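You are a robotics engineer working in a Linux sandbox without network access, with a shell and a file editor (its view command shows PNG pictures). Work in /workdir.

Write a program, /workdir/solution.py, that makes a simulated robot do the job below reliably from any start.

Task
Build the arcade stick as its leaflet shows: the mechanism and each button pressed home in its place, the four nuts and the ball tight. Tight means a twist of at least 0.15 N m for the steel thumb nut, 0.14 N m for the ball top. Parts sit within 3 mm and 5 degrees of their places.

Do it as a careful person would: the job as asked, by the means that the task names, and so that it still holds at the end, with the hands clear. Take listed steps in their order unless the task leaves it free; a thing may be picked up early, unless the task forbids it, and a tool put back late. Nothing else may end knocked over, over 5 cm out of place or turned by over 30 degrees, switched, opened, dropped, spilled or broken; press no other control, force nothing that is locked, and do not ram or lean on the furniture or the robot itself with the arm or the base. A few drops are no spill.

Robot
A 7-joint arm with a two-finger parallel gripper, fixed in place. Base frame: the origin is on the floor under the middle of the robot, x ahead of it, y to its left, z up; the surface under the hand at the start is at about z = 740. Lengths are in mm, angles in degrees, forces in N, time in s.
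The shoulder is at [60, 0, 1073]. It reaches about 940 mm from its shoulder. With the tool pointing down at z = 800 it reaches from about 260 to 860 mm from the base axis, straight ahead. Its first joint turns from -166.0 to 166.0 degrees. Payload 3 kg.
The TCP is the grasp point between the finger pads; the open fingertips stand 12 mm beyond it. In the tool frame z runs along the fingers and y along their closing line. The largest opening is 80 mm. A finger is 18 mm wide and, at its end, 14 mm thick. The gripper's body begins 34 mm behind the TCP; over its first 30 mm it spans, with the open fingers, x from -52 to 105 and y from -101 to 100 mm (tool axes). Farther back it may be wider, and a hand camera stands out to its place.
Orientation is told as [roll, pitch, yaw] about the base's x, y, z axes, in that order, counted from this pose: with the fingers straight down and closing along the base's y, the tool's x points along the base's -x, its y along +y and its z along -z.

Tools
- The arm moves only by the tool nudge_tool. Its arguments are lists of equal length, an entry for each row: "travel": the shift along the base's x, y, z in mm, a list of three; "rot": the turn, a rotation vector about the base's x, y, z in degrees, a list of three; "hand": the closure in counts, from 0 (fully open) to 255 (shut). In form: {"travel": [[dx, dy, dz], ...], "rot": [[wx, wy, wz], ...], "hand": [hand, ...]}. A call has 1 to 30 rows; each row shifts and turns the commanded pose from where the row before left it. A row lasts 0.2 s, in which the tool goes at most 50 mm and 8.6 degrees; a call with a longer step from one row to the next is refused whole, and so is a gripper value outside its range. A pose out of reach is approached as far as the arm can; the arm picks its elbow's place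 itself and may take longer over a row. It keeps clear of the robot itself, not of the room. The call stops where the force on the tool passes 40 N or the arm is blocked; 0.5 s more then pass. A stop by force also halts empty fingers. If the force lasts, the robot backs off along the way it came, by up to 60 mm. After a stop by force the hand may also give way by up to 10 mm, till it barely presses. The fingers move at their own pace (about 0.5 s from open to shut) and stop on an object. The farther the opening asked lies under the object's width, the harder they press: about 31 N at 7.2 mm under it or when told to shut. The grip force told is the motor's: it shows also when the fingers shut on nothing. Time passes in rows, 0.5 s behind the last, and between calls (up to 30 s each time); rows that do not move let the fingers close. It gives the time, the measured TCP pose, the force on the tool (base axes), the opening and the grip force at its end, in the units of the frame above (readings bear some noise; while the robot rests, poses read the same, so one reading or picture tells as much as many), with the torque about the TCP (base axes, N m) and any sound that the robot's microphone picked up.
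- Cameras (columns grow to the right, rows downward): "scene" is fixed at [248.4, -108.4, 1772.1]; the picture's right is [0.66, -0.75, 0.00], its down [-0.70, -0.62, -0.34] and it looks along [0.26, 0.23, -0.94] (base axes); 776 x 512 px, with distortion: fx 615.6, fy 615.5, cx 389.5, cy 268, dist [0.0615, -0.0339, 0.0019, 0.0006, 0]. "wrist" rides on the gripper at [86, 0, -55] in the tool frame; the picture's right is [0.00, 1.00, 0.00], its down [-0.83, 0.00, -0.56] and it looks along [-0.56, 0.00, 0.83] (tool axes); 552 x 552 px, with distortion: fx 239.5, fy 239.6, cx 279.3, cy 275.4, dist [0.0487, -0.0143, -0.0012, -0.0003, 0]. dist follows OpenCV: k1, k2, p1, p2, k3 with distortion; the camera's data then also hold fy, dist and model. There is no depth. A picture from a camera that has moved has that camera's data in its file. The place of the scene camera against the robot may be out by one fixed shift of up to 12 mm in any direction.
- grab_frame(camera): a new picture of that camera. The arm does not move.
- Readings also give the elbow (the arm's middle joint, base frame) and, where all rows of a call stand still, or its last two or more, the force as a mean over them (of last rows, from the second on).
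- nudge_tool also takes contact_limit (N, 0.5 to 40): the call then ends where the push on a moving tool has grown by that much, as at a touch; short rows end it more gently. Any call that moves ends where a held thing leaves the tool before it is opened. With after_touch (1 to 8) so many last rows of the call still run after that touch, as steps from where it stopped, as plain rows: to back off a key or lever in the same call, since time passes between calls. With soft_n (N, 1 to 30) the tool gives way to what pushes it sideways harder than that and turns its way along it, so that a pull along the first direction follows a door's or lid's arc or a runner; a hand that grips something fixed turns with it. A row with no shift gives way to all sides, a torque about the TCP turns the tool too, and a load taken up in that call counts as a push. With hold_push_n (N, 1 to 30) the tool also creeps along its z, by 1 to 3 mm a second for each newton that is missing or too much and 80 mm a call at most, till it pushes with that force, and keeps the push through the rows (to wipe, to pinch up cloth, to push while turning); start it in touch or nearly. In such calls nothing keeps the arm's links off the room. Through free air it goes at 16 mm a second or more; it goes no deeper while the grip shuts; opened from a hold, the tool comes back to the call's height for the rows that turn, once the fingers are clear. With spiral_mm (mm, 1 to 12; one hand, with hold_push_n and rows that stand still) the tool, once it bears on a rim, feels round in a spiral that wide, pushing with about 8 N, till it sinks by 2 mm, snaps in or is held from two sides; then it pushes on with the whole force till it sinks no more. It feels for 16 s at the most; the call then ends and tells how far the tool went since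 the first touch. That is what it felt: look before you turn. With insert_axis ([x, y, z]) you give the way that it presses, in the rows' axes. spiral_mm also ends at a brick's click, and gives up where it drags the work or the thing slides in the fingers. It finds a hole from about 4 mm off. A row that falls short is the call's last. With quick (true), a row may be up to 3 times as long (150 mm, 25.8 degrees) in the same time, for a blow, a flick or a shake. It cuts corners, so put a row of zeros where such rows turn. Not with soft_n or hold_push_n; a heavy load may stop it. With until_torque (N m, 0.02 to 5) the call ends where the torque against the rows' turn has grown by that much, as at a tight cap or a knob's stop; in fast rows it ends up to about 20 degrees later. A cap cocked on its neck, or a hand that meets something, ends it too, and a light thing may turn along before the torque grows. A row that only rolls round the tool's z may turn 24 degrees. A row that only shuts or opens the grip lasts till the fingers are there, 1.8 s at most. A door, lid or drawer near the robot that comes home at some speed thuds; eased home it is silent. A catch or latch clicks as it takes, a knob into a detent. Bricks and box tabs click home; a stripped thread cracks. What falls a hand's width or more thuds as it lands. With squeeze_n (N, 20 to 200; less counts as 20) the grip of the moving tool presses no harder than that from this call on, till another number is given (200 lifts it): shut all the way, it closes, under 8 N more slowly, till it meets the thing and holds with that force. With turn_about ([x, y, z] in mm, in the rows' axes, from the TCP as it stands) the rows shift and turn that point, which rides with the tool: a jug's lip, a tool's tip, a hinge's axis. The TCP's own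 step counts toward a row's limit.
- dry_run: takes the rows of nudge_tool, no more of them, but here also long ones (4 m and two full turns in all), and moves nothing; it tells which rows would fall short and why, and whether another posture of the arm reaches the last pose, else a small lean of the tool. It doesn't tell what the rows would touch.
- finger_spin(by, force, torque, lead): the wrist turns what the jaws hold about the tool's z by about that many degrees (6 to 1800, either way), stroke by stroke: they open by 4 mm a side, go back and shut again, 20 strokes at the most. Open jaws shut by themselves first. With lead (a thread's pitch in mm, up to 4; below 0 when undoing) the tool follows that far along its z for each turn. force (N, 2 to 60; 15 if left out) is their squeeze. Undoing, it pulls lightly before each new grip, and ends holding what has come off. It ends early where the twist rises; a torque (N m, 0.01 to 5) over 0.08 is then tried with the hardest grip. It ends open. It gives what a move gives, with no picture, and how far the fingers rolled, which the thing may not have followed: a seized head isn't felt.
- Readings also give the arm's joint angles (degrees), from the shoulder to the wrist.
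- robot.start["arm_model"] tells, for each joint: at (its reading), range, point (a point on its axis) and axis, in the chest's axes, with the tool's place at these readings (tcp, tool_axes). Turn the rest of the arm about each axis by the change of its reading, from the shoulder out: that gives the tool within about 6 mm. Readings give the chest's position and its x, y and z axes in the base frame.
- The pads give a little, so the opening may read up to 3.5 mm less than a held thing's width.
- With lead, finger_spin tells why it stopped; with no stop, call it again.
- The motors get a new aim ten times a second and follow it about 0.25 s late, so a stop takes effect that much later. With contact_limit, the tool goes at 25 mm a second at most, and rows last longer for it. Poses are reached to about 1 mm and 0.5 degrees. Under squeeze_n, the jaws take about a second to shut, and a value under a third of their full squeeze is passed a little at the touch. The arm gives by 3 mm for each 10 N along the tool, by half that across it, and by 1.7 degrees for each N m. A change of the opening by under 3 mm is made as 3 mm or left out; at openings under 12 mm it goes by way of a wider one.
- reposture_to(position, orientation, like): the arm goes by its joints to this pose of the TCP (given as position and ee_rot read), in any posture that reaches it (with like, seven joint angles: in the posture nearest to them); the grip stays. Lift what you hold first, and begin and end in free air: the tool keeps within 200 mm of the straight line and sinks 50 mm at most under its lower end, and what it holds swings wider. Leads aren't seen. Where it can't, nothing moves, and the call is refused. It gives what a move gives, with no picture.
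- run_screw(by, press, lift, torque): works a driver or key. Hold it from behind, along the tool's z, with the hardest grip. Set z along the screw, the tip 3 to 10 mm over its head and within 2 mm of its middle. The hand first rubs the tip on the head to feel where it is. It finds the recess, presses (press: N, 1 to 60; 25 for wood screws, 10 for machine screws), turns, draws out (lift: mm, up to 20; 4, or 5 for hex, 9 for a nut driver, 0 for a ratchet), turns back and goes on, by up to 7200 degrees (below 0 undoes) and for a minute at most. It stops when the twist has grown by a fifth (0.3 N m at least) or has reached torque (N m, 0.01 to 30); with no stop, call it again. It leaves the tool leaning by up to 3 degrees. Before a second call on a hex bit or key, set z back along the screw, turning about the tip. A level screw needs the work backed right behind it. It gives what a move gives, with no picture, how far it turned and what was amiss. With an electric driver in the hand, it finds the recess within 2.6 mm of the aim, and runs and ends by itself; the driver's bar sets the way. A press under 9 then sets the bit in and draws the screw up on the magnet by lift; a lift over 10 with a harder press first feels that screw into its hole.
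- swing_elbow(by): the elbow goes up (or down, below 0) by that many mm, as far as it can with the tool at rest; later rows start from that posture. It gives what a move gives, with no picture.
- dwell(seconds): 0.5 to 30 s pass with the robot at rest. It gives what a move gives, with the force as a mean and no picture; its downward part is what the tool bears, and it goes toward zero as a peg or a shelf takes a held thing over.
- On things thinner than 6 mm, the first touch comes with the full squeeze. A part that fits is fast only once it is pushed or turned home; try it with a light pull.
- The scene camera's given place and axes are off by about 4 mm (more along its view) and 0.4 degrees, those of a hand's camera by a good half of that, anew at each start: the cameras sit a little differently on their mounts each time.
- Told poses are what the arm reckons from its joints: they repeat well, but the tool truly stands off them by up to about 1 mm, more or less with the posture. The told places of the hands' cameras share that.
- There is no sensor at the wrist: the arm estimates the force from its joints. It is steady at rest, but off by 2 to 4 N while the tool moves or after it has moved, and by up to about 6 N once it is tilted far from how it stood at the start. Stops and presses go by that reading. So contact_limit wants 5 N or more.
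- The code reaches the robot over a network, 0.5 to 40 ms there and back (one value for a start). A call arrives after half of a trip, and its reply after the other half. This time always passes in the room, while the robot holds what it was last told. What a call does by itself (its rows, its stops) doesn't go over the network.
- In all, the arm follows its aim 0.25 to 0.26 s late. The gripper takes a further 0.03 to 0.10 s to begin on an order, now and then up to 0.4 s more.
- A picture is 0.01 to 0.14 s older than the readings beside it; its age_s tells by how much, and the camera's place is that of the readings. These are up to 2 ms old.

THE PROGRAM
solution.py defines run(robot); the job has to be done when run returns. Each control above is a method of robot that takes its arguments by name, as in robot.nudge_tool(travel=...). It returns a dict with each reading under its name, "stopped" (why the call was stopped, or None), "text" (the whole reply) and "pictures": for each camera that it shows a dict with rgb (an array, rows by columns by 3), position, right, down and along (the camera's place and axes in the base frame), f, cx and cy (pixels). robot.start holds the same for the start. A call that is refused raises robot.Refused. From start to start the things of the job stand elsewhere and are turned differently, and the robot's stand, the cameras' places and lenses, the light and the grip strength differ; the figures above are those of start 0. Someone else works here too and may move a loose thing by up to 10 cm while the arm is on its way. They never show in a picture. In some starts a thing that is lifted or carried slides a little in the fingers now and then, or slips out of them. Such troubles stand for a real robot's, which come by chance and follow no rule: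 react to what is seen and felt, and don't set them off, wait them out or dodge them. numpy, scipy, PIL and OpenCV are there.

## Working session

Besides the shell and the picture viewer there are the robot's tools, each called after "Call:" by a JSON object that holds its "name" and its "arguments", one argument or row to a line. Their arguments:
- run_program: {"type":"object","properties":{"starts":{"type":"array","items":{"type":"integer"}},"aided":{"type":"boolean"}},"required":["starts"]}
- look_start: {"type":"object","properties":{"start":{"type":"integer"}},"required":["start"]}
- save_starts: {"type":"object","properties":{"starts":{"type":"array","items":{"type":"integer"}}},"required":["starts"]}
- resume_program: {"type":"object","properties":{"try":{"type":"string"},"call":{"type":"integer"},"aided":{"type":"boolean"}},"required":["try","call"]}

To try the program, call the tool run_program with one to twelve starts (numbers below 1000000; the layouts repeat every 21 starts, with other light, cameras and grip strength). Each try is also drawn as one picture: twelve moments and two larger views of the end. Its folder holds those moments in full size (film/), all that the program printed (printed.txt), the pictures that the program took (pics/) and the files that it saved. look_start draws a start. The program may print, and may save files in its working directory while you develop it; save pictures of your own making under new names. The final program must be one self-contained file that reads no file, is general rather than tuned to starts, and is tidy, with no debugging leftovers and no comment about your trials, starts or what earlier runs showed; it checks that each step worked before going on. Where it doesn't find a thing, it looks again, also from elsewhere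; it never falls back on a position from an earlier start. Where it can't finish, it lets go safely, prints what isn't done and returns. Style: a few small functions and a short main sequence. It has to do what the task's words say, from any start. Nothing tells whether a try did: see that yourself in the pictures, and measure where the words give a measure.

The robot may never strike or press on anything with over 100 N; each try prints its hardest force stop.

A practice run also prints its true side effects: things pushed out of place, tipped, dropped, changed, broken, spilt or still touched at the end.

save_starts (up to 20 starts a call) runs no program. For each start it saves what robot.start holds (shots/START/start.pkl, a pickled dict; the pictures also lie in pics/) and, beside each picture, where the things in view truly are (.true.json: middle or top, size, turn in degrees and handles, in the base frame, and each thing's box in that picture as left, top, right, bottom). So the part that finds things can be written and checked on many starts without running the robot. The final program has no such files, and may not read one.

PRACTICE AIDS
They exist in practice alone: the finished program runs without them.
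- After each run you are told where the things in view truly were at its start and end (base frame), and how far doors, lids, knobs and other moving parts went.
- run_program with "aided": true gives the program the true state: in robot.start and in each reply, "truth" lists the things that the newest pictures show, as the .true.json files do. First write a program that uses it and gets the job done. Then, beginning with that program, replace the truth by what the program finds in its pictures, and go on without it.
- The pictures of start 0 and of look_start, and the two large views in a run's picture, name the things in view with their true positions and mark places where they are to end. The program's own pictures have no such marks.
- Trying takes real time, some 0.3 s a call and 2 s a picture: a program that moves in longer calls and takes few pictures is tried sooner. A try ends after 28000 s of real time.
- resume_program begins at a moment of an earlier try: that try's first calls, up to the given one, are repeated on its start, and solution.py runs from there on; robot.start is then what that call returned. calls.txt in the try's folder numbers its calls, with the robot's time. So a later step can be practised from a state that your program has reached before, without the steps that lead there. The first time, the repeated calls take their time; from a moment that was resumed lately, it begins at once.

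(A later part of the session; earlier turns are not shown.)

Call:
{"name": "run_program", "arguments": {
  "starts": [0,1,2,3,6,7,9,10,12,13,15,17],
  "aided": true
}}

```text
start 0: the program ran to its end; ended at 731 s after 435 calls; force stops 0; side effects: none; picture: runs/046_start0/film.png
truly, at the start (base frame, mm): encoder board middle [445.0, 505.0, 769.0], turned -90.0 degrees; control panel middle [617.0, 468.0, 777.0], turned -90.0 degrees; shaft sleeve middle [378.0, 1.0, 760.0], turned 4.0 degrees; dust washer middle [470.0, -100.0, 764.0], turned -90.0 degrees; joystick mechanism middle [452.0, 335.0, 775.0], turned -67.0 degrees; ball top middle [471.0, -247.0, 767.0], turned -75.0 degrees; steel thumb nut middle [461.0, 246.0, 756.0], turned -177.0 degrees; steel thumb nut middle [463.0, 186.0, 756.0], turned 15.0 degrees; steel thumb nut middle [467.0, 115.0, 756.0], turned -125.0 degrees; steel thumb nut middle [450.0, 62.0, 756.0], turned -146.0 degrees; arcade button middle [517.0, -187.0, 768.0], turned -49.0 degrees; arcade button middle [693.0, -57.0, 768.0], turned 8.0 degrees; arcade button middle [643.0, -218.0, 770.0], turned -90.0 degrees; arcade button middle [577.0, -90.0, 770.0], turned -90.0 degrees; arcade button middle [643.0, -90.0, 770.0], turned -90.0 degrees; arcade button middle [394.0, -201.0, 768.0], turned -140.0 degrees
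truly, at the end (base frame, mm): control panel middle [617.0, 468.0, 777.0], turned -90.0 degrees; shaft sleeve middle [378.0, 1.0, 760.0], turned 4.0 degrees; dust washer middle [470.0, -100.0, 764.0], turned -90.0 degrees; joystick mechanism middle [582.0, 240.0, 801.0], turned 89.0 degrees; ball top middle [582.0, 240.0, 853.0], turned -30.0 degrees; steel thumb nut middle [461.0, 246.0, 756.0], turned -177.0 degrees; steel thumb nut middle [415.0, 330.0, 756.0], turned -42.0 degrees; steel thumb nut middle [467.0, 115.0, 756.0], turned -125.0 degrees; steel thumb nut middle [450.0, 62.0, 756.0], turned -146.0 degrees; arcade button middle [517.0, -187.0, 768.0], turned -49.0 degrees; arcade button middle [693.0, -57.0, 768.0], turned 8.0 degrees; arcade button middle [643.0, -218.0, 770.0], turned -90.0 degrees; arcade button middle [577.0, -90.0, 770.0], turned -90.0 degrees; arcade button middle [643.0, -90.0, 770.0], turned -90.0 degrees; arcade button middle [394.0, -201.0, 768.0], turned -140.0 degrees; start button middle [643.0, -154.0, 770.0], turned -90.0 degrees

start 1: the program ran to its end; ended at 927 s after 511 calls; force stops 0; side effects: none; picture: runs/046_start1/film.png
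truly, at the start (base frame, mm): encoder board middle [-7.0, 707.0, 769.0], turned -45.0 degrees; control panel middle [141.0, 803.0, 777.0], turned -45.0 degrees; shaft sleeve middle [427.0, 361.0, 771.0], turned -174.0 degrees; dust washer middle [438.0, 297.0, 764.0], turned -45.0 degrees; joystick mechanism middle [76.0, 601.0, 775.0], turned 44.0 degrees; ball top middle [385.0, 275.0, 767.0], turned -48.0 degrees; steel thumb nut middle [197.0, 536.0, 756.0], turned 90.0 degrees; steel thumb nut middle [206.0, 486.0, 756.0], turned -45.0 degrees; steel thumb nut middle [266.0, 471.0, 756.0], turned 24.0 degrees; steel thumb nut middle [286.0, 407.0, 756.0], turned -45.0 degrees; arcade button middle [552.0, 334.0, 770.0], turned -45.0 degrees; arcade button middle [631.0, 458.0, 768.0], turned -102.0 degrees; arcade button middle [644.0, 336.0, 770.0], turned -45.0 degrees; arcade button middle [507.0, 380.0, 770.0], turned -45.0 degrees; arcade button middle [554.0, 426.0, 770.0], turned -45.0 degrees; arcade button middle [257.0, 360.0, 768.0], turned 53.0 degrees
truly, at the end (base frame, mm): control panel middle [141.0, 803.0, 777.0], turned -45.0 degrees; shaft sleeve middle [427.0, 361.0, 771.0], turned -174.0 degrees; dust washer middle [438.0, 297.0, 764.0], turned -45.0 degrees; steel thumb nut middle [433.0, 222.0, 756.0], turned -84.0 degrees; arcade button middle [552.0, 335.0, 770.0], turned -45.0 degrees; arcade button middle [631.0, 458.0, 768.0], turned -102.0 degrees; arcade button middle [644.0, 336.0, 770.0], turned -45.0 degrees; arcade button middle [507.0, 380.0, 770.0], turned -45.0 degrees; arcade button middle [554.0, 427.0, 770.0], turned -45.0 degrees; arcade button middle [257.0, 360.0, 768.0], turned 53.0 degrees; start button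 middle [599.0, 381.0, 770.0], turned -45.0 degrees; start button middle [541.0, 273.0, 763.0], turned -92.0 degrees; arcade stick kit board middle [308.0, 548.0, 757.0], turned -45.0 degrees; plywood housing middle [329.0, 570.0, 782.0], turned -45.0 degrees
Trouble with the ball top: the mechanism came out of its clips.
Trouble with the ball top: no ball top.
FAILED the ball top could not be built in

start 2: the program ran to its end; ended at 680 s after 406 calls; force stops 0; side effects: none; picture: runs/046_start2/film.png
truly, at the start (base frame, mm): encoder board middle [495.0, 555.0, 769.0], turned -90.0 degrees; control panel middle [667.0, 518.0, 777.0], turned -90.0 degrees; shaft sleeve middle [463.0, 285.0, 771.0], turned 90.0 degrees; dust washer middle [520.0, -50.0, 764.0], turned -90.0 degrees; joystick mechanism middle [477.0, 350.0, 775.0], turned -60.0 degrees; ball top middle [755.0, -187.0, 767.0], turned 24.0 degrees; steel thumb nut middle [506.0, 282.0, 756.0], turned 177.0 degrees; steel thumb nut middle [490.0, 248.0, 756.0], turned -90.0 degrees; steel thumb nut middle [490.0, 192.0, 756.0], turned -90.0 degrees; steel thumb nut middle [522.0, 121.0, 756.0], turned -83.0 degrees; arcade button middle [627.0, -104.0, 770.0], turned -90.0 degrees; arcade button middle [764.0, 8.0, 768.0], turned 135.0 degrees; arcade button middle [693.0, -168.0, 770.0], turned -90.0 degrees; arcade button middle [591.0, -32.0, 768.0], turned 66.0 degrees; arcade button middle [693.0, -40.0, 770.0], turned -90.0 degrees; arcade button middle [442.0, 184.0, 768.0], turned -103.0 degrees
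truly, at the end (base frame, mm): encoder board middle [495.0, 555.0, 769.0], turned -90.0 degrees; control panel middle [667.0, 518.0, 777.0], turned -90.0 degrees; shaft sleeve middle [463.0, 285.0, 771.0], turned 90.0 degrees; dust washer middle [520.0, -50.0, 764.0], turned -90.0 degrees; joystick mechanism middle [631.0, 290.0, 801.0], turned 90.0 degrees; ball top middle [631.0, 290.0, 853.0], turned 68.0 degrees; steel thumb nut middle [506.0, 282.0, 756.0], turned 177.0 degrees; steel thumb nut middle [490.0, 248.0, 756.0], turned -90.0 degrees; steel thumb nut middle [465.0, 0.0, 756.0], turned -11.0 degrees; steel thumb nut middle [522.0, 121.0, 756.0], turned -83.0 degrees; arcade button middle [627.0, -104.0, 770.0], turned -90.0 degrees; arcade button middle [764.0, 8.0, 768.0], turned 134.0 degrees; arcade button middle [693.0, -168.0, 770.0], turned -90.0 degrees; arcade button middle [591.0, -32.0, 768.0], turned 65.0 degrees; arcade button middle [693.0, -40.0, 770.0], turned -90.0 degrees; arcade button middle [442.0, 184.0, 768.0], turned -103.0 degrees

start 3: the program ran to its end; ended at 891 s after 536 calls; force stops 0; side effects: none; picture: runs/046_start3/film.png
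truly, at the start (base frame, mm): encoder board middle [28.0, 742.0, 769.0], turned -45.0 degrees; control panel middle [176.0, 838.0, 777.0], turned -45.0 degrees; shaft sleeve middle [371.0, 361.0, 771.0], turned 111.0 degrees; dust washer middle [474.0, 332.0, 764.0], turned -45.0 degrees; joystick mechanism middle [129.0, 663.0, 775.0], turned 109.0 degrees; ball top middle [801.0, 339.0, 756.0], turned 0.0 degrees; steel thumb nut middle [209.0, 582.0, 756.0], turned -70.0 degrees; steel thumb nut middle [257.0, 540.0, 756.0], turned -99.0 degrees; steel thumb nut middle [345.0, 468.0, 756.0], turned 24.0 degrees; steel thumb nut middle [321.0, 443.0, 756.0], turned -45.0 degrees; arcade button middle [588.0, 370.0, 770.0], turned -45.0 degrees; arcade button middle [549.0, 552.0, 768.0], turned 111.0 degrees; arcade button middle [571.0, 303.0, 768.0], turned -142.0 degrees; arcade button middle [542.0, 415.0, 770.0], turned -45.0 degrees; arcade button middle [589.0, 462.0, 770.0], turned -45.0 degrees; arcade button middle [430.0, 280.0, 768.0], turned -120.0 degrees
truly, at the end (base frame, mm): encoder board middle [28.0, 743.0, 769.0], turned -45.0 degrees; control panel middle [176.0, 838.0, 777.0], turned -45.0 degrees; dust washer middle [474.0, 332.0, 764.0], turned -45.0 degrees; joystick mechanism middle [312.0, 651.0, 801.0], turned 135.0 degrees; ball top middle [312.0, 651.0, 853.0], turned -2.0 degrees; steel thumb nut middle [209.0, 582.0, 756.0], turned -70.0 degrees; steel thumb nut middle [131.0, 597.0, 756.0], turned -19.0 degrees; steel thumb nut middle [321.0, 443.0, 756.0], turned -45.0 degrees; arcade button middle [588.0, 370.0, 770.0], turned -45.0 degrees; arcade button middle [549.0, 552.0, 768.0], turned 110.0 degrees; arcade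 button middle [571.0, 303.0, 768.0], turned -142.0 degrees; arcade button middle [542.0, 415.0, 770.0], turned -45.0 degrees; arcade button middle [589.0, 462.0, 770.0], turned -45.0 degrees; start button middle [634.0, 417.0, 770.0], turned -45.0 degrees; start button middle [633.0, 325.0, 770.0], turned -45.0 degrees; arcade stick kit board middle [343.0, 583.0, 757.0], turned -45.0 degrees

start 6: the program ran to its end; ended at 737 s after 425 calls; force stops 0; side effects: none; picture: runs/046_start6/film.png
truly, at the start (base frame, mm): encoder board middle [99.0, 672.0, 769.0], turned -45.0 degrees; control panel middle [247.0, 767.0, 777.0], turned -45.0 degrees; shaft sleeve middle [485.0, 226.0, 771.0], turned 158.0 degrees; dust washer middle [544.0, 262.0, 764.0], turned -45.0 degrees; joystick mechanism middle [222.0, 537.0, 775.0], turned -49.0 degrees; ball top middle [799.0, 391.0, 757.0], turned -12.0 degrees; steel thumb nut middle [273.0, 491.0, 756.0], turned -45.0 degrees; steel thumb nut middle [313.0, 451.0, 756.0], turned -45.0 degrees; steel thumb nut middle [352.0, 412.0, 756.0], turned -45.0 degrees; steel thumb nut middle [392.0, 372.0, 756.0], turned -45.0 degrees; arcade button middle [658.0, 299.0, 770.0], turned -45.0 degrees; arcade button middle [489.0, 646.0, 768.0], turned -38.0 degrees; arcade button middle [750.0, 301.0, 770.0], turned -45.0 degrees; arcade button middle [613.0, 344.0, 770.0], turned -45.0 degrees; arcade button middle [660.0, 391.0, 770.0], turned -45.0 degrees; arcade button middle [555.0, 169.0, 768.0], turned 116.0 degrees
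truly, at the end (base frame, mm): encoder board middle [99.0, 672.0, 769.0], turned -45.0 degrees; control panel middle [247.0, 767.0, 777.0], turned -45.0 degrees; shaft sleeve middle [485.0, 227.0, 771.0], turned 158.0 degrees; dust washer middle [544.0, 262.0, 764.0], turned -45.0 degrees; joystick mechanism middle [382.0, 580.0, 801.0], turned 135.0 degrees; ball top middle [382.0, 580.0, 853.0], turned 108.0 degrees; steel thumb nut middle [201.0, 527.0, 756.0], turned 1.0 degrees; steel thumb nut middle [313.0, 451.0, 756.0], turned -45.0 degrees; steel thumb nut middle [352.0, 412.0, 756.0], turned -45.0 degrees; steel thumb nut middle [392.0, 372.0, 756.0], turned -45.0 degrees; arcade button middle [658.0, 299.0, 770.0], turned -45.0 degrees; arcade button middle [489.0, 647.0, 768.0], turned -38.0 degrees; arcade button middle [750.0, 301.0, 770.0], turned -45.0 degrees; arcade button middle [613.0, 345.0, 770.0], turned -45.0 degrees; arcade button middle [660.0, 391.0, 770.0], turned -45.0 degrees; arcade button middle [555.0, 169.0, 768.0], turned 116.0 degrees

start 7: the program ran to its end; ended at 776 s after 454 calls; force stops 1, the hardest at 40 N; side effects: none; picture: runs/046_start7/film.png
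truly, at the start (base frame, mm): encoder board middle [64.0, 636.0, 769.0], turned -45.0 degrees; control panel middle [211.0, 732.0, 777.0], turned -45.0 degrees; shaft sleeve middle [475.0, 204.0, 771.0], turned 58.0 degrees; dust washer middle [509.0, 226.0, 764.0], turned -45.0 degrees; joystick mechanism middle [165.0, 501.0, 775.0], turned 120.0 degrees; ball top middle [725.0, 207.0, 767.0], turned -50.0 degrees; steel thumb nut middle [244.0, 483.0, 756.0], turned -131.0 degrees; steel thumb nut middle [277.0, 416.0, 756.0], turned -45.0 degrees; steel thumb nut middle [317.0, 376.0, 756.0], turned -45.0 degrees; steel thumb nut middle [371.0, 366.0, 756.0], turned 43.0 degrees; arcade button middle [589.0, 220.0, 768.0], turned 19.0 degrees; arcade button middle [586.0, 449.0, 768.0], turned -43.0 degrees; arcade button middle [715.0, 265.0, 770.0], turned -45.0 degrees; arcade button middle [578.0, 309.0, 770.0], turned -45.0 degrees; arcade button middle [624.0, 356.0, 770.0], turned -45.0 degrees; arcade button middle [589.0, 98.0, 768.0], turned 109.0 degrees
truly, at the end (base frame, mm): encoder board middle [64.0, 637.0, 769.0], turned -45.0 degrees; control panel middle [212.0, 732.0, 777.0], turned -45.0 degrees; shaft sleeve middle [475.0, 204.0, 771.0], turned 58.0 degrees; dust washer middle [509.0, 226.0, 764.0], turned -45.0 degrees; joystick mechanism middle [348.0, 545.0, 801.0], turned 135.0 degrees; ball top middle [348.0, 545.0, 853.0], turned -65.0 degrees; steel thumb nut middle [244.0, 483.0, 756.0], turned -131.0 degrees; steel thumb nut middle [166.0, 491.0, 756.0], turned -118.0 degrees; steel thumb nut middle [317.0, 376.0, 756.0], turned -45.0 degrees; arcade button middle [589.0, 220.0, 768.0], turned 19.0 degrees; arcade button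 middle [586.0, 449.0, 768.0], turned -43.0 degrees; arcade button middle [715.0, 265.0, 770.0], turned -45.0 degrees; arcade button middle [578.0, 309.0, 770.0], turned -45.0 degrees; arcade button middle [624.0, 356.0, 770.0], turned -45.0 degrees; arcade button middle [589.0, 98.0, 768.0], turned 109.0 degrees; start button middle [670.0, 311.0, 770.0], turned -45.0 degrees

start 9: the program ran to its end; ended at 718 s after 421 calls; force stops 0; side effects: none; picture: runs/046_start9/film.png
truly, at the start (base frame, mm): encoder board middle [28.0, 672.0, 769.0], turned -45.0 degrees; control panel middle [176.0, 767.0, 777.0], turned -45.0 degrees; shaft sleeve middle [594.0, 180.0, 771.0], turned 63.0 degrees; dust washer middle [474.0, 262.0, 764.0], turned -45.0 degrees; joystick mechanism middle [132.0, 612.0, 775.0], turned 40.0 degrees; ball top middle [484.0, 190.0, 767.0], turned 126.0 degrees; steel thumb nut middle [202.0, 532.0, 756.0], turned 35.0 degrees; steel thumb nut middle [274.0, 443.0, 756.0], turned -52.0 degrees; steel thumb nut middle [349.0, 363.0, 756.0], turned -49.0 degrees; steel thumb nut middle [332.0, 404.0, 756.0], turned 84.0 degrees; arcade button middle [588.0, 299.0, 770.0], turned -45.0 degrees; arcade button middle [395.0, 679.0, 768.0], turned 40.0 degrees; arcade button middle [680.0, 301.0, 770.0], turned -45.0 degrees; arcade button middle [537.0, 273.0, 768.0], turned -66.0 degrees; arcade button middle [589.0, 391.0, 770.0], turned -45.0 degrees; arcade button middle [477.0, 351.0, 768.0], turned 169.0 degrees
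truly, at the end (base frame, mm): encoder board middle [28.0, 672.0, 769.0], turned -45.0 degrees; control panel middle [176.0, 767.0, 777.0], turned -45.0 degrees; shaft sleeve middle [594.0, 180.0, 771.0], turned 63.0 degrees; dust washer middle [474.0, 262.0, 764.0], turned -45.0 degrees; joystick mechanism middle [312.0, 581.0, 801.0], turned 134.0 degrees; ball top middle [312.0, 581.0, 853.0], turned 171.0 degrees; steel thumb nut middle [202.0, 532.0, 756.0], turned 35.0 degrees; steel thumb nut middle [131.0, 526.0, 756.0], turned 123.0 degrees; arcade button middle [588.0, 299.0, 770.0], turned -45.0 degrees; arcade button middle [395.0, 679.0, 768.0], turned 40.0 degrees; arcade button middle [680.0, 301.0, 770.0], turned -45.0 degrees; arcade button middle [537.0, 273.0, 768.0], turned -66.0 degrees; arcade button middle [589.0, 391.0, 770.0], turned -45.0 degrees; arcade button middle [477.0, 352.0, 768.0], turned 169.0 degrees; start button middle [634.0, 346.0, 770.0], turned -45.0 degrees; start button middle [633.0, 254.0, 770.0], turned -45.0 degrees

start 10: the program ran to its end; ended at 725 s after 410 calls; force stops 0; side effects: none; picture: runs/046_start10/film.png
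truly, at the start (base frame, mm): encoder board middle [545.0, 455.0, 769.0], turned -90.0 degrees; control panel middle [717.0, 418.0, 777.0], turned -90.0 degrees; shaft sleeve middle [602.0, -229.0, 771.0], turned -117.0 degrees; dust washer middle [570.0, -150.0, 764.0], turned -90.0 degrees; joystick mechanism middle [504.0, 346.0, 775.0], turned 106.0 degrees; ball top middle [516.0, -302.0, 767.0], turned 147.0 degrees; steel thumb nut middle [540.0, 204.0, 756.0], turned -90.0 degrees; steel thumb nut middle [538.0, 134.0, 756.0], turned -177.0 degrees; steel thumb nut middle [572.0, 96.0, 756.0], turned 124.0 degrees; steel thumb nut middle [549.0, 44.0, 756.0], turned 178.0 degrees; arcade button middle [677.0, -204.0, 770.0], turned -90.0 degrees; arcade button middle [808.0, -109.0, 768.0], turned 49.0 degrees; arcade button middle [743.0, -268.0, 770.0], turned -90.0 degrees; arcade button middle [677.0, -140.0, 770.0], turned -90.0 degrees; arcade button middle [743.0, -140.0, 770.0], turned -90.0 degrees; arcade button middle [624.0, -80.0, 768.0], turned 105.0 degrees
truly, at the end (base frame, mm): encoder board middle [545.0, 455.0, 769.0], turned -90.0 degrees; control panel middle [717.0, 418.0, 777.0], turned -90.0 degrees; shaft sleeve middle [602.0, -229.0, 771.0], turned -117.0 degrees; dust washer middle [570.0, -150.0, 764.0], turned -90.0 degrees; joystick mechanism middle [682.0, 190.0, 801.0], turned 90.0 degrees; ball top middle [682.0, 190.0, 853.0], turned -168.0 degrees; steel thumb nut middle [516.0, 279.0, 756.0], turned 88.0 degrees; steel thumb nut middle [538.0, 134.0, 756.0], turned -177.0 degrees; steel thumb nut middle [572.0, 96.0, 756.0], turned 124.0 degrees; steel thumb nut middle [549.0, 44.0, 756.0], turned 178.0 degrees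; arcade button middle [677.0, -204.0, 770.0], turned -90.0 degrees; arcade button middle [808.0, -109.0, 768.0], turned 49.0 degrees; arcade button middle [743.0, -268.0, 770.0], turned -90.0 degrees; arcade button middle [677.0, -140.0, 770.0], turned -90.0 degrees; arcade button middle [743.0, -140.0, 770.0], turned -90.0 degrees; arcade button middle [624.0, -80.0, 768.0], turned 105.0 degrees

start 12: the program ran to its end; ended at 686 s after 396 calls; force stops 0; side effects: none; picture: runs/046_start12/film.png
truly, at the start (base frame, mm): encoder board middle [64.0, 636.0, 769.0], turned -45.0 degrees; control panel middle [211.0, 732.0, 777.0], turned -45.0 degrees; shaft sleeve middle [206.0, 419.0, 771.0], turned 168.0 degrees; dust washer middle [509.0, 226.0, 764.0], turned -45.0 degrees; joystick mechanism middle [156.0, 475.0, 775.0], turned -60.0 degrees; ball top middle [528.0, 96.0, 767.0], turned 9.0 degrees; steel thumb nut middle [238.0, 455.0, 756.0], turned -45.0 degrees; steel thumb nut middle [308.0, 426.0, 756.0], turned 35.0 degrees; steel thumb nut middle [317.0, 376.0, 756.0], turned -45.0 degrees; steel thumb nut middle [398.0, 334.0, 756.0], turned 93.0 degrees; arcade button middle [623.0, 264.0, 770.0], turned -45.0 degrees; arcade button middle [639.0, 405.0, 768.0], turned 141.0 degrees; arcade button middle [715.0, 265.0, 770.0], turned -45.0 degrees; arcade button middle [578.0, 309.0, 770.0], turned -45.0 degrees; arcade button middle [548.0, 261.0, 768.0], turned -27.0 degrees; arcade button middle [783.0, 304.0, 768.0], turned -100.0 degrees
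truly, at the end (base frame, mm): encoder board middle [64.0, 637.0, 769.0], turned -45.0 degrees; control panel middle [211.0, 732.0, 777.0], turned -45.0 degrees; shaft sleeve middle [206.0, 420.0, 771.0], turned 168.0 degrees; joystick mechanism middle [347.0, 546.0, 801.0], turned 135.0 degrees; steel thumb nut middle [173.0, 498.0, 756.0], turned 125.0 degrees; steel thumb nut middle [308.0, 426.0, 756.0], turned 35.0 degrees; arcade button middle [639.0, 405.0, 768.0], turned 141.0 degrees; arcade button middle [783.0, 304.0, 768.0], turned -100.0 degrees; arcade stick kit board middle [378.0, 477.0, 757.0], turned -45.0 degrees; plywood housing middle [399.0, 499.0, 782.0], turned -45.0 degrees; arcade stick leaflet middle [564.0, 698.0, 873.0], turned -46.0 degrees

start 13: the program ran to its end; ended at 1388 s after 744 calls; force stops 7, the hardest at 48 N; side effects: none; picture: runs/046_start13/film.png
truly, at the start (base frame, mm): encoder board middle [445.0, 505.0, 769.0], turned -90.0 degrees; control panel middle [617.0, 468.0, 777.0], turned -90.0 degrees; shaft sleeve middle [398.0, 230.0, 771.0], turned 138.0 degrees; dust washer middle [470.0, -100.0, 764.0], turned -90.0 degrees; joystick mechanism middle [401.0, 345.0, 775.0], turned -112.0 degrees; ball top middle [415.0, -206.0, 767.0], turned 106.0 degrees; steel thumb nut middle [440.0, 254.0, 756.0], turned -90.0 degrees; steel thumb nut middle [440.0, 217.0, 756.0], turned 124.0 degrees; steel thumb nut middle [463.0, 160.0, 756.0], turned 4.0 degrees; steel thumb nut middle [440.0, 86.0, 756.0], turned -90.0 degrees; arcade button middle [525.0, -189.0, 768.0], turned 177.0 degrees; arcade button middle [715.0, 21.0, 768.0], turned -43.0 degrees; arcade button middle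 [643.0, -218.0, 770.0], turned -90.0 degrees; arcade button middle [577.0, -90.0, 770.0], turned -90.0 degrees; arcade button middle [643.0, -90.0, 770.0], turned -90.0 degrees; arcade button middle [394.0, -126.0, 768.0], turned -22.0 degrees
truly, at the end (base frame, mm): encoder board middle [445.0, 505.0, 769.0], turned -90.0 degrees; control panel middle [609.0, 472.0, 777.0], turned -85.0 degrees; shaft sleeve middle [398.0, 230.0, 771.0], turned 138.0 degrees; dust washer middle [470.0, -100.0, 764.0], turned -90.0 degrees; joystick mechanism middle [526.0, 333.0, 785.0], turned -92.0 degrees; ball top middle [479.0, 239.0, 768.0], turned 23.0 degrees; steel thumb nut middle [440.0, 254.0, 756.0], turned -90.0 degrees; steel thumb nut middle [439.0, 218.0, 756.0], turned 125.0 degrees; steel thumb nut middle [415.0, -54.0, 756.0], turned -7.0 degrees; steel thumb nut middle [440.0, 86.0, 756.0], turned -90.0 degrees; arcade button middle [525.0, -189.0, 768.0], turned 177.0 degrees; arcade button middle [715.0, 21.0, 768.0], turned -43.0 degrees; arcade button middle [643.0, -218.0, 770.0], turned -90.0 degrees; arcade button middle [577.0, -90.0, 770.0], turned -90.0 degrees; arcade button middle [643.0, -90.0, 770.0], turned -90.0 degrees; arcade button middle [394.0, -126.0, 768.0], turned -22.0 degrees
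Trouble with the ball top: the ball top did not go into its seat.
Trouble with the ball top: a move was stopped: stopped in row 5: the force on the tool passed its limit at 48 N (the readings are from after the stop); the commanded pose is now the measured one.
Trouble with the ball top: a move was stopped: stopped in row 3: the force on the tool passed its limit at 45 N (the readings are from after the stop); the commanded pose is now the measured one.
Trouble with the ball top: a move was stopped: stopped in row 3: the force on the tool passed its limit at 40 N (the readings are from after the stop); the commanded pose is now the measured one.
Trouble with the ball top: a move was stopped: stopped in row 3: the force on the tool passed its limit at 44 N (the readings are from after the stop); the commanded pose is now the measured one.
Trouble with the ball top: a move was stopped: stopped in row 3: the force on the tool passed its limit at 40 N (the readings are from after the stop); the commanded pose is now the measured one.
Trouble with the ball top: a move was stopped: stopped in row 2: the force on the tool passed its limit at 44 N (the readings are from after the stop); the commanded pose is now the measured one.
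FAILED the ball top could not be built in
FAILED cannot unpack non-iterable NoneType object

start 15: the program ran to its end; ended at 483 s after 257 calls; force stops 10, the hardest at 61 N; side effects: as ball on the floor; as nut1 is still touched; as joystick is still touched; picture: runs/046_start15/film.png
truly, at the start (base frame, mm): encoder board middle [445.0, 555.0, 769.0], turned -90.0 degrees; control panel middle [617.0, 518.0, 777.0], turned -90.0 degrees; shaft sleeve middle [561.0, 54.0, 771.0], turned -29.0 degrees; dust washer middle [470.0, -50.0, 764.0], turned -90.0 degrees; joystick mechanism middle [447.0, 406.0, 775.0], turned -88.0 degrees; ball top middle [503.0, -216.0, 767.0], turned -16.0 degrees; steel thumb nut middle [475.0, 322.0, 756.0], turned -161.0 degrees; steel thumb nut middle [440.0, 248.0, 756.0], turned -90.0 degrees; steel thumb nut middle [440.0, 192.0, 756.0], turned -90.0 degrees; steel thumb nut middle [440.0, 136.0, 756.0], turned -90.0 degrees; arcade button middle [577.0, -104.0, 770.0], turned -90.0 degrees; arcade button middle [715.0, 224.0, 768.0], turned -39.0 degrees; arcade button middle [643.0, -168.0, 770.0], turned -90.0 degrees; arcade button middle [577.0, -40.0, 770.0], turned -90.0 degrees; arcade button middle [643.0, -40.0, 770.0], turned -90.0 degrees; arcade button middle [476.0, -138.0, 768.0], turned 41.0 degrees
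truly, at the end (base frame, mm): control panel middle [617.0, 518.0, 777.0], turned -90.0 degrees; shaft sleeve middle [561.0, 54.0, 771.0], turned -29.0 degrees; dust washer middle [470.0, -50.0, 764.0], turned -90.0 degrees; joystick mechanism middle [485.0, 401.0, 775.0], turned 9.0 degrees; steel thumb nut middle [468.0, 310.0, 756.0], turned -73.0 degrees; steel thumb nut middle [415.0, 380.0, 784.0], turned 8.0 degrees; steel thumb nut middle [440.0, 192.0, 756.0], turned -90.0 degrees; steel thumb nut middle [440.0, 136.0, 756.0], turned -90.0 degrees; arcade button middle [577.0, -104.0, 770.0], turned -90.0 degrees; arcade button middle [715.0, 224.0, 768.0], turned -39.0 degrees; arcade button middle [643.0, -168.0, 770.0], turned -90.0 degrees; arcade button middle [577.0, -40.0, 770.0], turned -90.0 degrees; arcade button middle [643.0, -40.0, 770.0], turned -90.0 degrees; arcade button middle [476.0, -138.0, 768.0], turned 41.0 degrees; start button middle [535.0, -152.0, 763.0], turned 36.0 degrees; start button middle [577.0, -168.0, 770.0], turned -90.0 degrees
Trouble with the joystick mechanism: something lies where the part was to be set down.
Trouble with the joystick mechanism: something lies where the part was to be set down.
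Trouble with the ball top: the ball top did not go into its seat.
Trouble with the ball top: a move was stopped: stopped in row 5: the force on the tool passed its limit at 40 N (the readings are from after the stop); the commanded pose is now the measured one.
Trouble with the ball top: a move was stopped: stopped in row 3: the force on the tool passed its limit at 40 N (the readings are from after the stop); the commanded pose is now the measured one.
Trouble with the ball top: a move was stopped: stopped in row 2: the force on the tool passed its limit at 40 N (the readings are from after the stop); the commanded pose is now the measured one.
Trouble with the ball top: a move was stopped: stopped in row 2: the force on the tool passed its limit at 47 N (the readings are from after the stop); the commanded pose is now the measured one.
Trouble with the ball top: a move was stopped: stopped in row 3: the force on the tool passed its limit at 40 N (the readings are from after the stop); the commanded pose is now the measured one.
Trouble with the ball top: a move was stopped: stopped in row 2: the force on the tool passed its limit at 51 N (the readings are from after the stop); the commanded pose is now the measured one.
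FAILED the ball top could not be built in
FAILED a move was stopped: stopped in row 2: the force on the tool passed its limit at 40 N (the readings are from after the stop); the commanded pose is now the measured one

start 17: the program ran to its end; ended at 780 s after 448 calls; force stops 0; side effects: none; picture: runs/046_start17/film.png
truly, at the start (base frame, mm): encoder board middle [99.0, 672.0, 769.0], turned -45.0 degrees; control panel middle [247.0, 767.0, 777.0], turned -45.0 degrees; shaft sleeve middle [453.0, 235.0, 771.0], turned -40.0 degrees; dust washer middle [544.0, 262.0, 764.0], turned -45.0 degrees; joystick mechanism middle [207.0, 533.0, 775.0], turned -59.0 degrees; ball top middle [431.0, 273.0, 767.0], turned -59.0 degrees; steel thumb nut middle [273.0, 491.0, 756.0], turned -45.0 degrees; steel thumb nut middle [368.0, 448.0, 756.0], turned -42.0 degrees; steel thumb nut middle [379.0, 390.0, 756.0], turned 143.0 degrees; steel thumb nut middle [432.0, 374.0, 756.0], turned -180.0 degrees; arcade button middle [605.0, 282.0, 768.0], turned -51.0 degrees; arcade button middle [485.0, 672.0, 768.0], turned -62.0 degrees; arcade button middle [750.0, 301.0, 770.0], turned -45.0 degrees; arcade button middle [645.0, 239.0, 768.0], turned 145.0 degrees; arcade button middle [660.0, 391.0, 770.0], turned -45.0 degrees; arcade button middle [761.0, 145.0, 757.0], turned -150.0 degrees
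truly, at the end (base frame, mm): encoder board middle [99.0, 672.0, 769.0], turned -45.0 degrees; control panel middle [247.0, 767.0, 777.0], turned -45.0 degrees; shaft sleeve middle [453.0, 236.0, 771.0], turned -40.0 degrees; dust washer middle [545.0, 262.0, 764.0], turned -45.0 degrees; joystick mechanism middle [383.0, 581.0, 801.0], turned 134.0 degrees; ball top middle [383.0, 581.0, 853.0], turned -45.0 degrees; steel thumb nut middle [193.0, 533.0, 761.0], turned 62.0 degrees; steel thumb nut middle [368.0, 448.0, 756.0], turned -42.0 degrees; steel thumb nut middle [379.0, 390.0, 756.0], turned 143.0 degrees; steel thumb nut middle [432.0, 374.0, 756.0], turned -180.0 degrees; arcade button middle [605.0, 282.0, 768.0], turned -51.0 degrees; arcade button middle [485.0, 672.0, 768.0], turned -62.0 degrees; arcade button middle [750.0, 301.0, 770.0], turned -45.0 degrees; arcade button middle [645.0, 239.0, 768.0], turned 145.0 degrees; arcade button middle [660.0, 391.0, 770.0], turned -45.0 degrees; arcade button middle [761.0, 145.0, 757.0], turned -150.0 degrees
Trouble with the joystick mechanism: the joystick mechanism did not go into its seat.
Trouble with the joystick mechanism: something lies where the part was to be set down.
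Trouble with the joystick mechanism: something lies where the part was to be set down.
FAILED min() iterable argument is empty
```

```bash
cd /workdir; for s in 13 15; do echo == $s; cut -c1-200 runs/046_start$s/log.txt | grep -v '^ *File\|^    ' | head -60; done
```

```text
== 13
mount match 0.96
leaflet 0.68 [ -0.6 162.9  -0. ] -2.4
stock 18 missing []
  examine joystick mechanism 0.76 0.76 2 [-213.7 -167.8   38.2] T94.6 az-23 yaw66.9 [ 0.3  0.6 -0.3]
  take joystick mechanism [-213.9 -167.8   37.6] T95.0 az-23 yaw67.0 (array([-161.7, -190.1,   32.6,    0. ,  -20. ,  156.9]), 29, -7)
   poised 0.84 1
   set down 0 [-199.7 -149.6   67.2    0.    74.8  240. ]
   held 0.68  0.7 [-1.  -0.1 -0.2] [1.2 0.2 0.7] w 8.6 true [-0.8  0.1 -2.3] T1/0
   touch 1.1
  examine joystick mechanism 0.94 0.94 2 [-200.6 -151.1   11.3] T0.3 az-132 yaw150.1 [-1.1 -1.5 -0.5]
  take joystick mechanism [-200.6 -151.1   10.7] T0.0 az-132 yaw150.1 (array([-200.6, -151.1,   72.7,   -0. ,    0. ,  150.1]), 29, -104)
   poised 0.86 1
   held 0.74  0.75 [-0.6  0.1 -0. ] [-0.2  2.   0.4] w 8.8 true [ 0.3  0.1 -0.3] T0/0
   lowered 1.4 [ 0.3 -0.1] [0.3, -0.6, -0.9] True
   ~ nudge_tool ['heard: snap']
   push [-70.4  -3.8 116.3] [0.1, -1.7, 22.1] heard: snap
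  at seat 0.88 [0.2 0.2 0.4] 0.4 0.1
X ready 278
  follow 0.87 [ 0.  -0.1  0.5] 0.0
  examine ball top 0.99 0.99 2 [ 376.6 -169.6   11.5] T0.2 az85 yaw0.3 [0.6 1.8 2.7]
   ball votes 0.3 1.1
  take ball top [ 376.2 -169.7   10.7] T0.0 az0 yaw0.0 (array([ 376.2, -169.7,   29.2,    0. ,    0. ,  105. ]), 47, -106)
   poised 0.96 1
   held 0.88  0.92 [ 0.1  0.  -1.7] [0.  0.  0.1] w 33.4 true [-0.2  0.6 -0.2] T1/0
   dabbed 6.0 [-0.5  0.7] [0.0, 0.3, 2.6] False
   dabbed 5.9 [-0.4  0.7] [-0.9, 0.0, 5.4] False
   dabbed 7.1 [ 1.1 -0.2] [-0.7, -0.6, 3.3] False
   dabbed 7.0 [0.8 0.3] [-2.6, -1.4, 9.5] False
   dabbed 6.5 [-1.1  0.5] [-0.9, -0.5, 4.7] False
   ~ nudge_tool ['heard: pop']
   dabbed 6.1 [-1.   0.7] [-1.0, -1.6, 7.0] False
   dabbed 7.2 [-0.1  1.4] [-1.7, -0.1, 3.9] False
   dabbed 7.1 [-0.4  1.7] [-3.7, 0.4, 8.3] False
   dabbed 7.4 [ 0.2 -0.6] [1.2, 1.0, 5.7] False
   dabbed 7.2 [-0.3 -0.3] [0.2, 1.2, 9.2] False
  TROUBLE the ball top did not go into its seat [-70.3  -4.3 122.6  -0.1  -0.2 165. ]  33.4
   set down 0 [-159.9 -130.    29.6    0.     0.   195. ]
  TROUBLE a move was stopped: stopped in row 5: the force on the tool passed its limit at 48 N (the readings are from after the stop); the commanded pose is now the measured one [-166.5 -120.9   72.6 
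   set down 0 [-159.9 -130.    29.6    0.     0.   195. ]
  TROUBLE a move was stopped: stopped in row 3: the force on the tool passed its limit at 45 N (the readings are from after the stop); the commanded pose is now the measured one [-165.9 -121.1   71.7 
   set down 0 [-159.9 -130.    29.6    0.     0.   195. ]
  TROUBLE a move was stopped: stopped in row 3: the force on the tool passed its limit at 40 N (the readings are from after the stop); the commanded pose is now the measured one [-161.1 -129.8   76.3 
   set down 0 [-159.9 -130.    29.6    0.     0.   195. ]
  TROUBLE a move was stopped: stopped in row 3: the force on the tool passed its limit at 44 N (the readings are from after the stop); the commanded pose is now the measured one [-167.3 -119.9   71.7 
   set down 0 [-159.9 -130.    29.6    0.     0.   195. ]
  TROUBLE a move was stopped: stopped in row 3: the force on the tool passed its limit at 40 N (the readings are from after the stop); the commanded pose is now the measured one [-160.6 -130.2   75.8 
   set down 0 [-159.9 -130.    29.6    0.     0.   195. ]
  TROUBLE a move was stopped: stopped in row 2: the force on the tool passed its limit at 44 N (the readings are from after the stop); the commanded pose is now the measured one [-168.2 -119.8   71.6 
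FAILED Traceback (most recent call last):
<run_path>.Failed: the ball top could not be built in

   set down 0 [-159.9 -130.    29.6    0.     0.   195. ]
  examine liar nut 1.02 1.02 2 [  10.2 -121.8   22.3] T178.7 az87 yaw-0.0 [0.2 0.6 0.9]
  take liar nut [  10.2 -121.8   21.7] T180.0 az-93 yaw-0.0 (array([  10.2, -121.8,   27.3,    0. ,  -24. ,   90. ]), 32, 86)
   poised 0.46 1
   set down 114 [ 213.4 -163.4   26.6    0.    42.1  135. ]
   held 0.84  0.83 [-0.9  0.1  0. ] [-0.1  0.2  0.4] w 19.4 true [-0.7 -0.3  0.1] T66/114
   touch -0.0
  examine liar nut 1.02 1.02 2 [ 228.2 -176.1   22.3] T179.3 az28 yaw-0.0 [ 7.3 -6.  -4.7]
  take liar nut [ 228.2 -176.1   21.7] T180.0 az-153 yaw0.0 (array([ 228.2, -176.1,   27.3,    0. ,  -24. ,  165. ]), 32, 85)
== 15
mount match 0.89
leaflet 0.71 [  5.2 174.    0. ] 0.9
stock 18 missing []
  examine joystick mechanism 0.77 0.77 2 [-228.6 -139.2   38.1] T95.0 az2 yaw92.4 [ 0.   0.7 -0.1]
  take joystick mechanism [-228.6 -139.2   37.5] T95.0 az3 yaw92.6 (array([-171.8, -136.6,   32.5,    0. ,  -16. , -177.4]), 29, -8)
   poised 0.78 1
   set down 0 [-200.1 -150.2   67.5    0.    79.3  240. ]
   held 0.00 SLID 0.68 [ 29.2  -0.2 -49.2] [   0.8 -102.6   -0.5] w 8.1 true [-0.9 -0.2 -2.1] T1/0
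   set down 119 [-200.1 -211.7   37.7    0.9   62.9   90.5]
   held 0.65  0.71 [-5.2 -0.1  4.1] [-0.5  0.2  1. ] w 8.1 true [-3.3  1.1 16.8] T16/119
   touch 29.0
  TROUBLE something lies where the part was to be set down [-201.1 -211.9   66.7    0.5   62.6   90.5] stopped in row 17: the force on the tool changed by as much as was ask 8.1
   set down 119 [-159.7 -159.3   37.7    0.9   62.9  195.5]
   held 0.67  0.68 [-0.1  0.3 -0.3] [ 0.1 -0.2  0.2] w 8.1 true [-4.   0.5 16.8] T16/119
   touch 35.3
  TROUBLE something lies where the part was to be set down [-159.3 -159.3   73.     1.    62.6  195.7] stopped in row 12: the force on the tool changed by as much as was ask 8.1
   set down 179 [-188.  -150.3   37.5    0.     1.9  180. ]
   held 0.56  0.66 [-1.4 -0.1  5.8] [-0.1 -5.4  0.2] w 8.1 true [-3.7  1.1 16.7] T77/179
   touch 9.9
stock 18 missing []
  examine joystick mechanism 0.76 0.76 2 [-236.8 -151.4   37.6] T94.7 az1 yaw90.7 [ 0.2  0.5 -0.2]
  take joystick mechanism [-236.9 -151.4   37.5] T95.0 az1 yaw90.7 (array([-180.1, -150.7,   32.5,    0. ,  -16. , -179.2]), 29, -8)
   poised 0.8 1
   set down 0 [-200.4 -150.5   68.     0.    78.9  240. ]
   held 0.59  0.64 [-3.1  0.3  5.2] [-1.1 12.7  0.4] w 8.1 true [ 0.  -0.  -0.5] T6/0
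   touch 2.5
  examine joystick mechanism 0.93 0.93 2 [-200.  -148.5   11.4] T0.2 az-146 yaw148.3 [ 0.3  1.1 -1.9]
  take joystick mechanism [-200.1 -148.5   10.7] T0.0 az-146 yaw148.3 (array([-200.1, -148.5,   72.7,   -0. ,    0. ,  148.3]), 29, -104)
   poised 0.86 1
   held 0.76  0.74 [-0.5 -0.1 -0.5] [-0.   0.1 -0. ] w 8.7 true [ 0.3 -0.3 -0.7] T0/0
   lowered 1.2 [0.3 0.4] [1.5, 0.2, 1.6] True
   ~ nudge_tool ['heard: snap']
   push [-70.1  -2.5 115.3] [-3.7, -2.7, 22.8] heard: snap
  at seat 0.87 [0.  0.1 0.3] 0.4 -0.1
X ready 380
  follow 0.9 [-0.2  0.2  0.1] 0.0
  examine ball top 0.91 0.91 2 [436.2 -83.5  11.5] T0.1 az-116 yaw0.1 [ 0.2 -0.3  1.5]
   ball votes 0.3 0.9
  take ball top [435.9 -83.3  10.7] T0.0 az0 yaw0.0 (array([435.9, -83.3,  29.2,   0. ,   0. , 105. ]), 47, -106)
   poised 0.92 1
   held 0.92  0.93 [-1.4 -0.1 -0. ] [ 0. -0. -0.] w 33.6 true [0.1 0.2 0.5] T0/0
   dabbed 5.2 [ 0.2 -0.5] [1.3, -0.2, 0.4] False
   dabbed 5.2 [ 0.2 -0.5] [1.4, -0.2, 1.2] False
   ~ nudge_tool ['heard: pop']
   dabbed 6.4 [ 0.8 -0.1] [0.9, -0.1, 2.8] False
   dabbed 6.3 [0.8 0.3] [-1.7, 0.3, 7.9] False
   dabbed 6.5 [-0.9 -0.1] [0.9, -0.6, 3.0] False
   dabbed 6.3 [-1.4  0. ] [0.0, -2.1, 7.4] False
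   dabbed 6.9 [-0.1  1.9] [-3.2, -0.6, 5.1] False
   dabbed 6.7 [-0.6  2. ] [-3.4, -1.6, 8.8] False
   dabbed 7.0 [-0.8 -1.2] [0.8, -1.2, 5.2] False
   dabbed 6.9 [-0.6 -1. ] [-0.1, -0.7, 8.8] False
  TROUBLE the ball top did not go into its seat [-70.2  -5.1 121.6   0.1  -0.1 165.5]  33.6
   set down 0 [-180.3 -120.3   28.9    0.     0.    45. ]
  TROUBLE a move was stopped: stopped in row 5: the force on the tool passed its limit at 40 N (the readings are from after the stop); the commanded pose is now the measured one [-184.2 -118.3   82.8 
   set down 0 [-180.3 -120.3   28.9    0.     0.    45. ]
  TROUBLE a move was stopped: stopped in row 3: the force on the tool passed its limit at 40 N (the readings are from after the stop); the commanded pose is now the measured one [-181.1 -121.3   82.6 
   set down 0 [-180.3 -120.3   28.9    0.     0.    45. ]
  TROUBLE a move was stopped: stopped in row 2: the force on the tool passed its limit at 40 N (the readings are from after the stop); the commanded pose is now the measured one [-181.7 -120.9   82.4 
   set down 0 [-180.3 -120.3   28.9    0.     0.    45. ]
```

```bash
cd /workdir; for s in 0 1 2 3 6 7 9 10 12 17; do echo == $s; grep -h 'dabbed\|stroke\|~\|^X ball\|TROUBLE' runs/046_start$s/log.txt | sed -E 's/ +stroke ([0-9]+) .* = (-?[0-9.]+) .*/\1:\2/; s/ +~ nudge_tool .*heard: ([a-z, ]+).*/<\1>/; s/ +dabbed ([0-9.]+) .*/dab\1/' | cut -c1-150 | tr '\n' ' '; echo; done
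```

```text
== 0
<snap> dab4.4 120:0.03 120:0.01 120:0.02 <pop> <snap> 120:-0.01 120:0.0 120:0.0 120:0.02 120:-0.03 120:-0.03 120:-0.01 60:0.02 60:0.01 60:0.02 60:0.19 24:0.2 X ball snap 471 [('joystick ', [582.0, 240.0, 801.0], 0), ('ball top', [582.0, 240.0, 853.0], 0)] 
== 1
<snap> dab4.3 <pop> <snap> 120:0.0 <pop> <snap> 120:-0.05 120:-0.02 <pop> <snap> 120:-0.01 120:-0.04 120:-0.01 120:-0.02 120:0.0 120:0.02 120:-0.02 60:0.0 60:0.02 60:0.0 60:0.15 <pop> 60:0.31   TROUBLE the mechanism came out of its clips [-70.3  -3.7 138.6  -0.2  -0.1 289.9]  32.5 <snap>   TROUBLE no ball top [-139.5 -140.4   96.1    0.1   -0.1  242.2]  0.0     ~~~~~~~~^^^^^^^^^^^^^^^^^^^^^^^^^^^^^^^^^^^^^^^^^^^^^^^^^^^^^^^^^^^^^^^^^^^^^^^^^ 
== 2
<snap> dab4.2 <pop> <snap> 120:0.0 120:0.02 120:0.01 120:-0.01 <pop> <snap> 120:-0.02 120:-0.01 120:0.0 120:-0.03 120:0.0 120:-0.02 <pop> <snap> 60:0.03 60:0.02 60:0.02 60:0.23 24:0.3 X ball snap 472 [('joystick ', [631.0, 290.0, 801.0], 0), ('ball top', [631.0, 290.0, 853.0], 0)] 
== 3
<snap> dab4.2 120:-0.03 120:-0.02 120:0.0 <pop> <snap> 120:0.01 120:-0.04 120:-0.01 120:0.02 120:0.0 120:-0.08 120:-0.06 60:-0.02 60:0.03 60:0.0 60:0.19 24:0.37 X ball snap 576 [('joystick ', [312.0, 651.0, 801.0], 0), ('ball top', [312.0, 651.0, 853.0], 0)] 
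== 6
<snap> <pop> dab4.0 <snap> 120:0.0 120:0.01 120:0.0 120:-0.03 120:-0.01 120:0.02 120:-0.03 120:-0.02 120:0.02 120:0.0 60:0.01 60:0.01 60:0.01 60:0.22 24:0.39 X ball snap 496 [('joystick ', [382.0, 580.0, 801.0], 0), ('ball top', [382.0, 580.0, 853.0], 0)] 
== 7
<snap> <pop> dab4.2 <snap> 120:0.06 120:-0.02 120:0.02 120:-0.01 120:-0.01 120:-0.03 120:0.04 120:0.02 120:-0.03 120:-0.04 60:0.02 60:0.02 60:0.02 60:0.26 24:0.31 X ball snap 508 [('joystick ', [348.0, 545.0, 801.0], 0), ('ball top', [348.0, 545.0, 853.0], 0)] 
== 9
<snap> dab5.1 <pop> <snap> 120:0.01 120:0.01 120:-0.01 120:-0.02 120:0.09 120:0.0 120:-0.03 120:-0.02 120:0.01 120:0.01 60:0.02 60:0.0 60:0.02 60:0.24 <pop> <snap> 24:0.52 X ball snap 460 [('joystick ', [312.0, 581.0, 801.0], 0), ('ball top', [312.0, 581.0, 853.0], 0)] 
== 10
<snap> <pop> dab4.5 <snap> 120:0.0 <pop> <snap> 120:0.01 120:0.02 120:0.0 <pop> <snap> 120:0.02 120:0.02 120:-0.03 120:-0.04 120:0.03 120:-0.02 60:0.04 60:0.01 60:0.0 60:0.25 24:0.24 X ball snap 490 [('joystick ', [682.0, 190.0, 801.0], 0), ('ball top', [682.0, 190.0, 853.0], 0)] 
== 12
<snap> dab4.6 120:0.02 120:-0.03 120:0.01 <pop> <snap> 120:-0.01 120:-0.02 120:0.02 <pop> <snap> 120:-0.04 120:0.02 <pop> <snap> 120:-0.03 120:0.02 60:0.04 60:0.01 60:0.03 60:0.23 24:0.29 X ball snap 484 [('joystick ', [347.0, 546.0, 801.0], 0), ('ball top', [347.0, 546.0, 853.0], 0)] 
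== 17
  TROUBLE the joystick mechanism did not go into its seat [-71.6  -2.8 104.    0.2   0.1  90. ] stopped in row 4: the force on the tool changed by as    TROUBLE something lies where the part was to be set down [-200.2 -150.1   86.     0.    -0.2   29.8] stopped in row 5: the force on the tool changed   TROUBLE something lies where the part was to be set down [-200.6 -150.9   86.3    0.    -0.1   59.9] stopped in row 5: the force on the tool changed <snap> dab5.5 dab5.4 dab6.1 dab6.1 dab7.2 dab7.1 <pop> dab5.1 <snap> 120:-0.03 120:0.02 120:0.02 120:-0.01 120:0.01 120:0.0 <pop> <snap> 120:0.0 120:0.02 120:0.04 120:0.03 60:0.01 60:0.03 60:0.02 60:0.25 24:0.4 X ball snap 572 [('joystick ', [383.0, 581.0, 801.0], 0), ('ball top', [383.0, 581.0, 853.0], 0)] X TROUBLE the thumb nut did not come up X TROUBLE the thumb nut has slipped out          ~~~~~^^^^^^^^^                            ~~~~~~~~~~^^^^^^^^^^^^^        ~~~^^^^^^^ 
```

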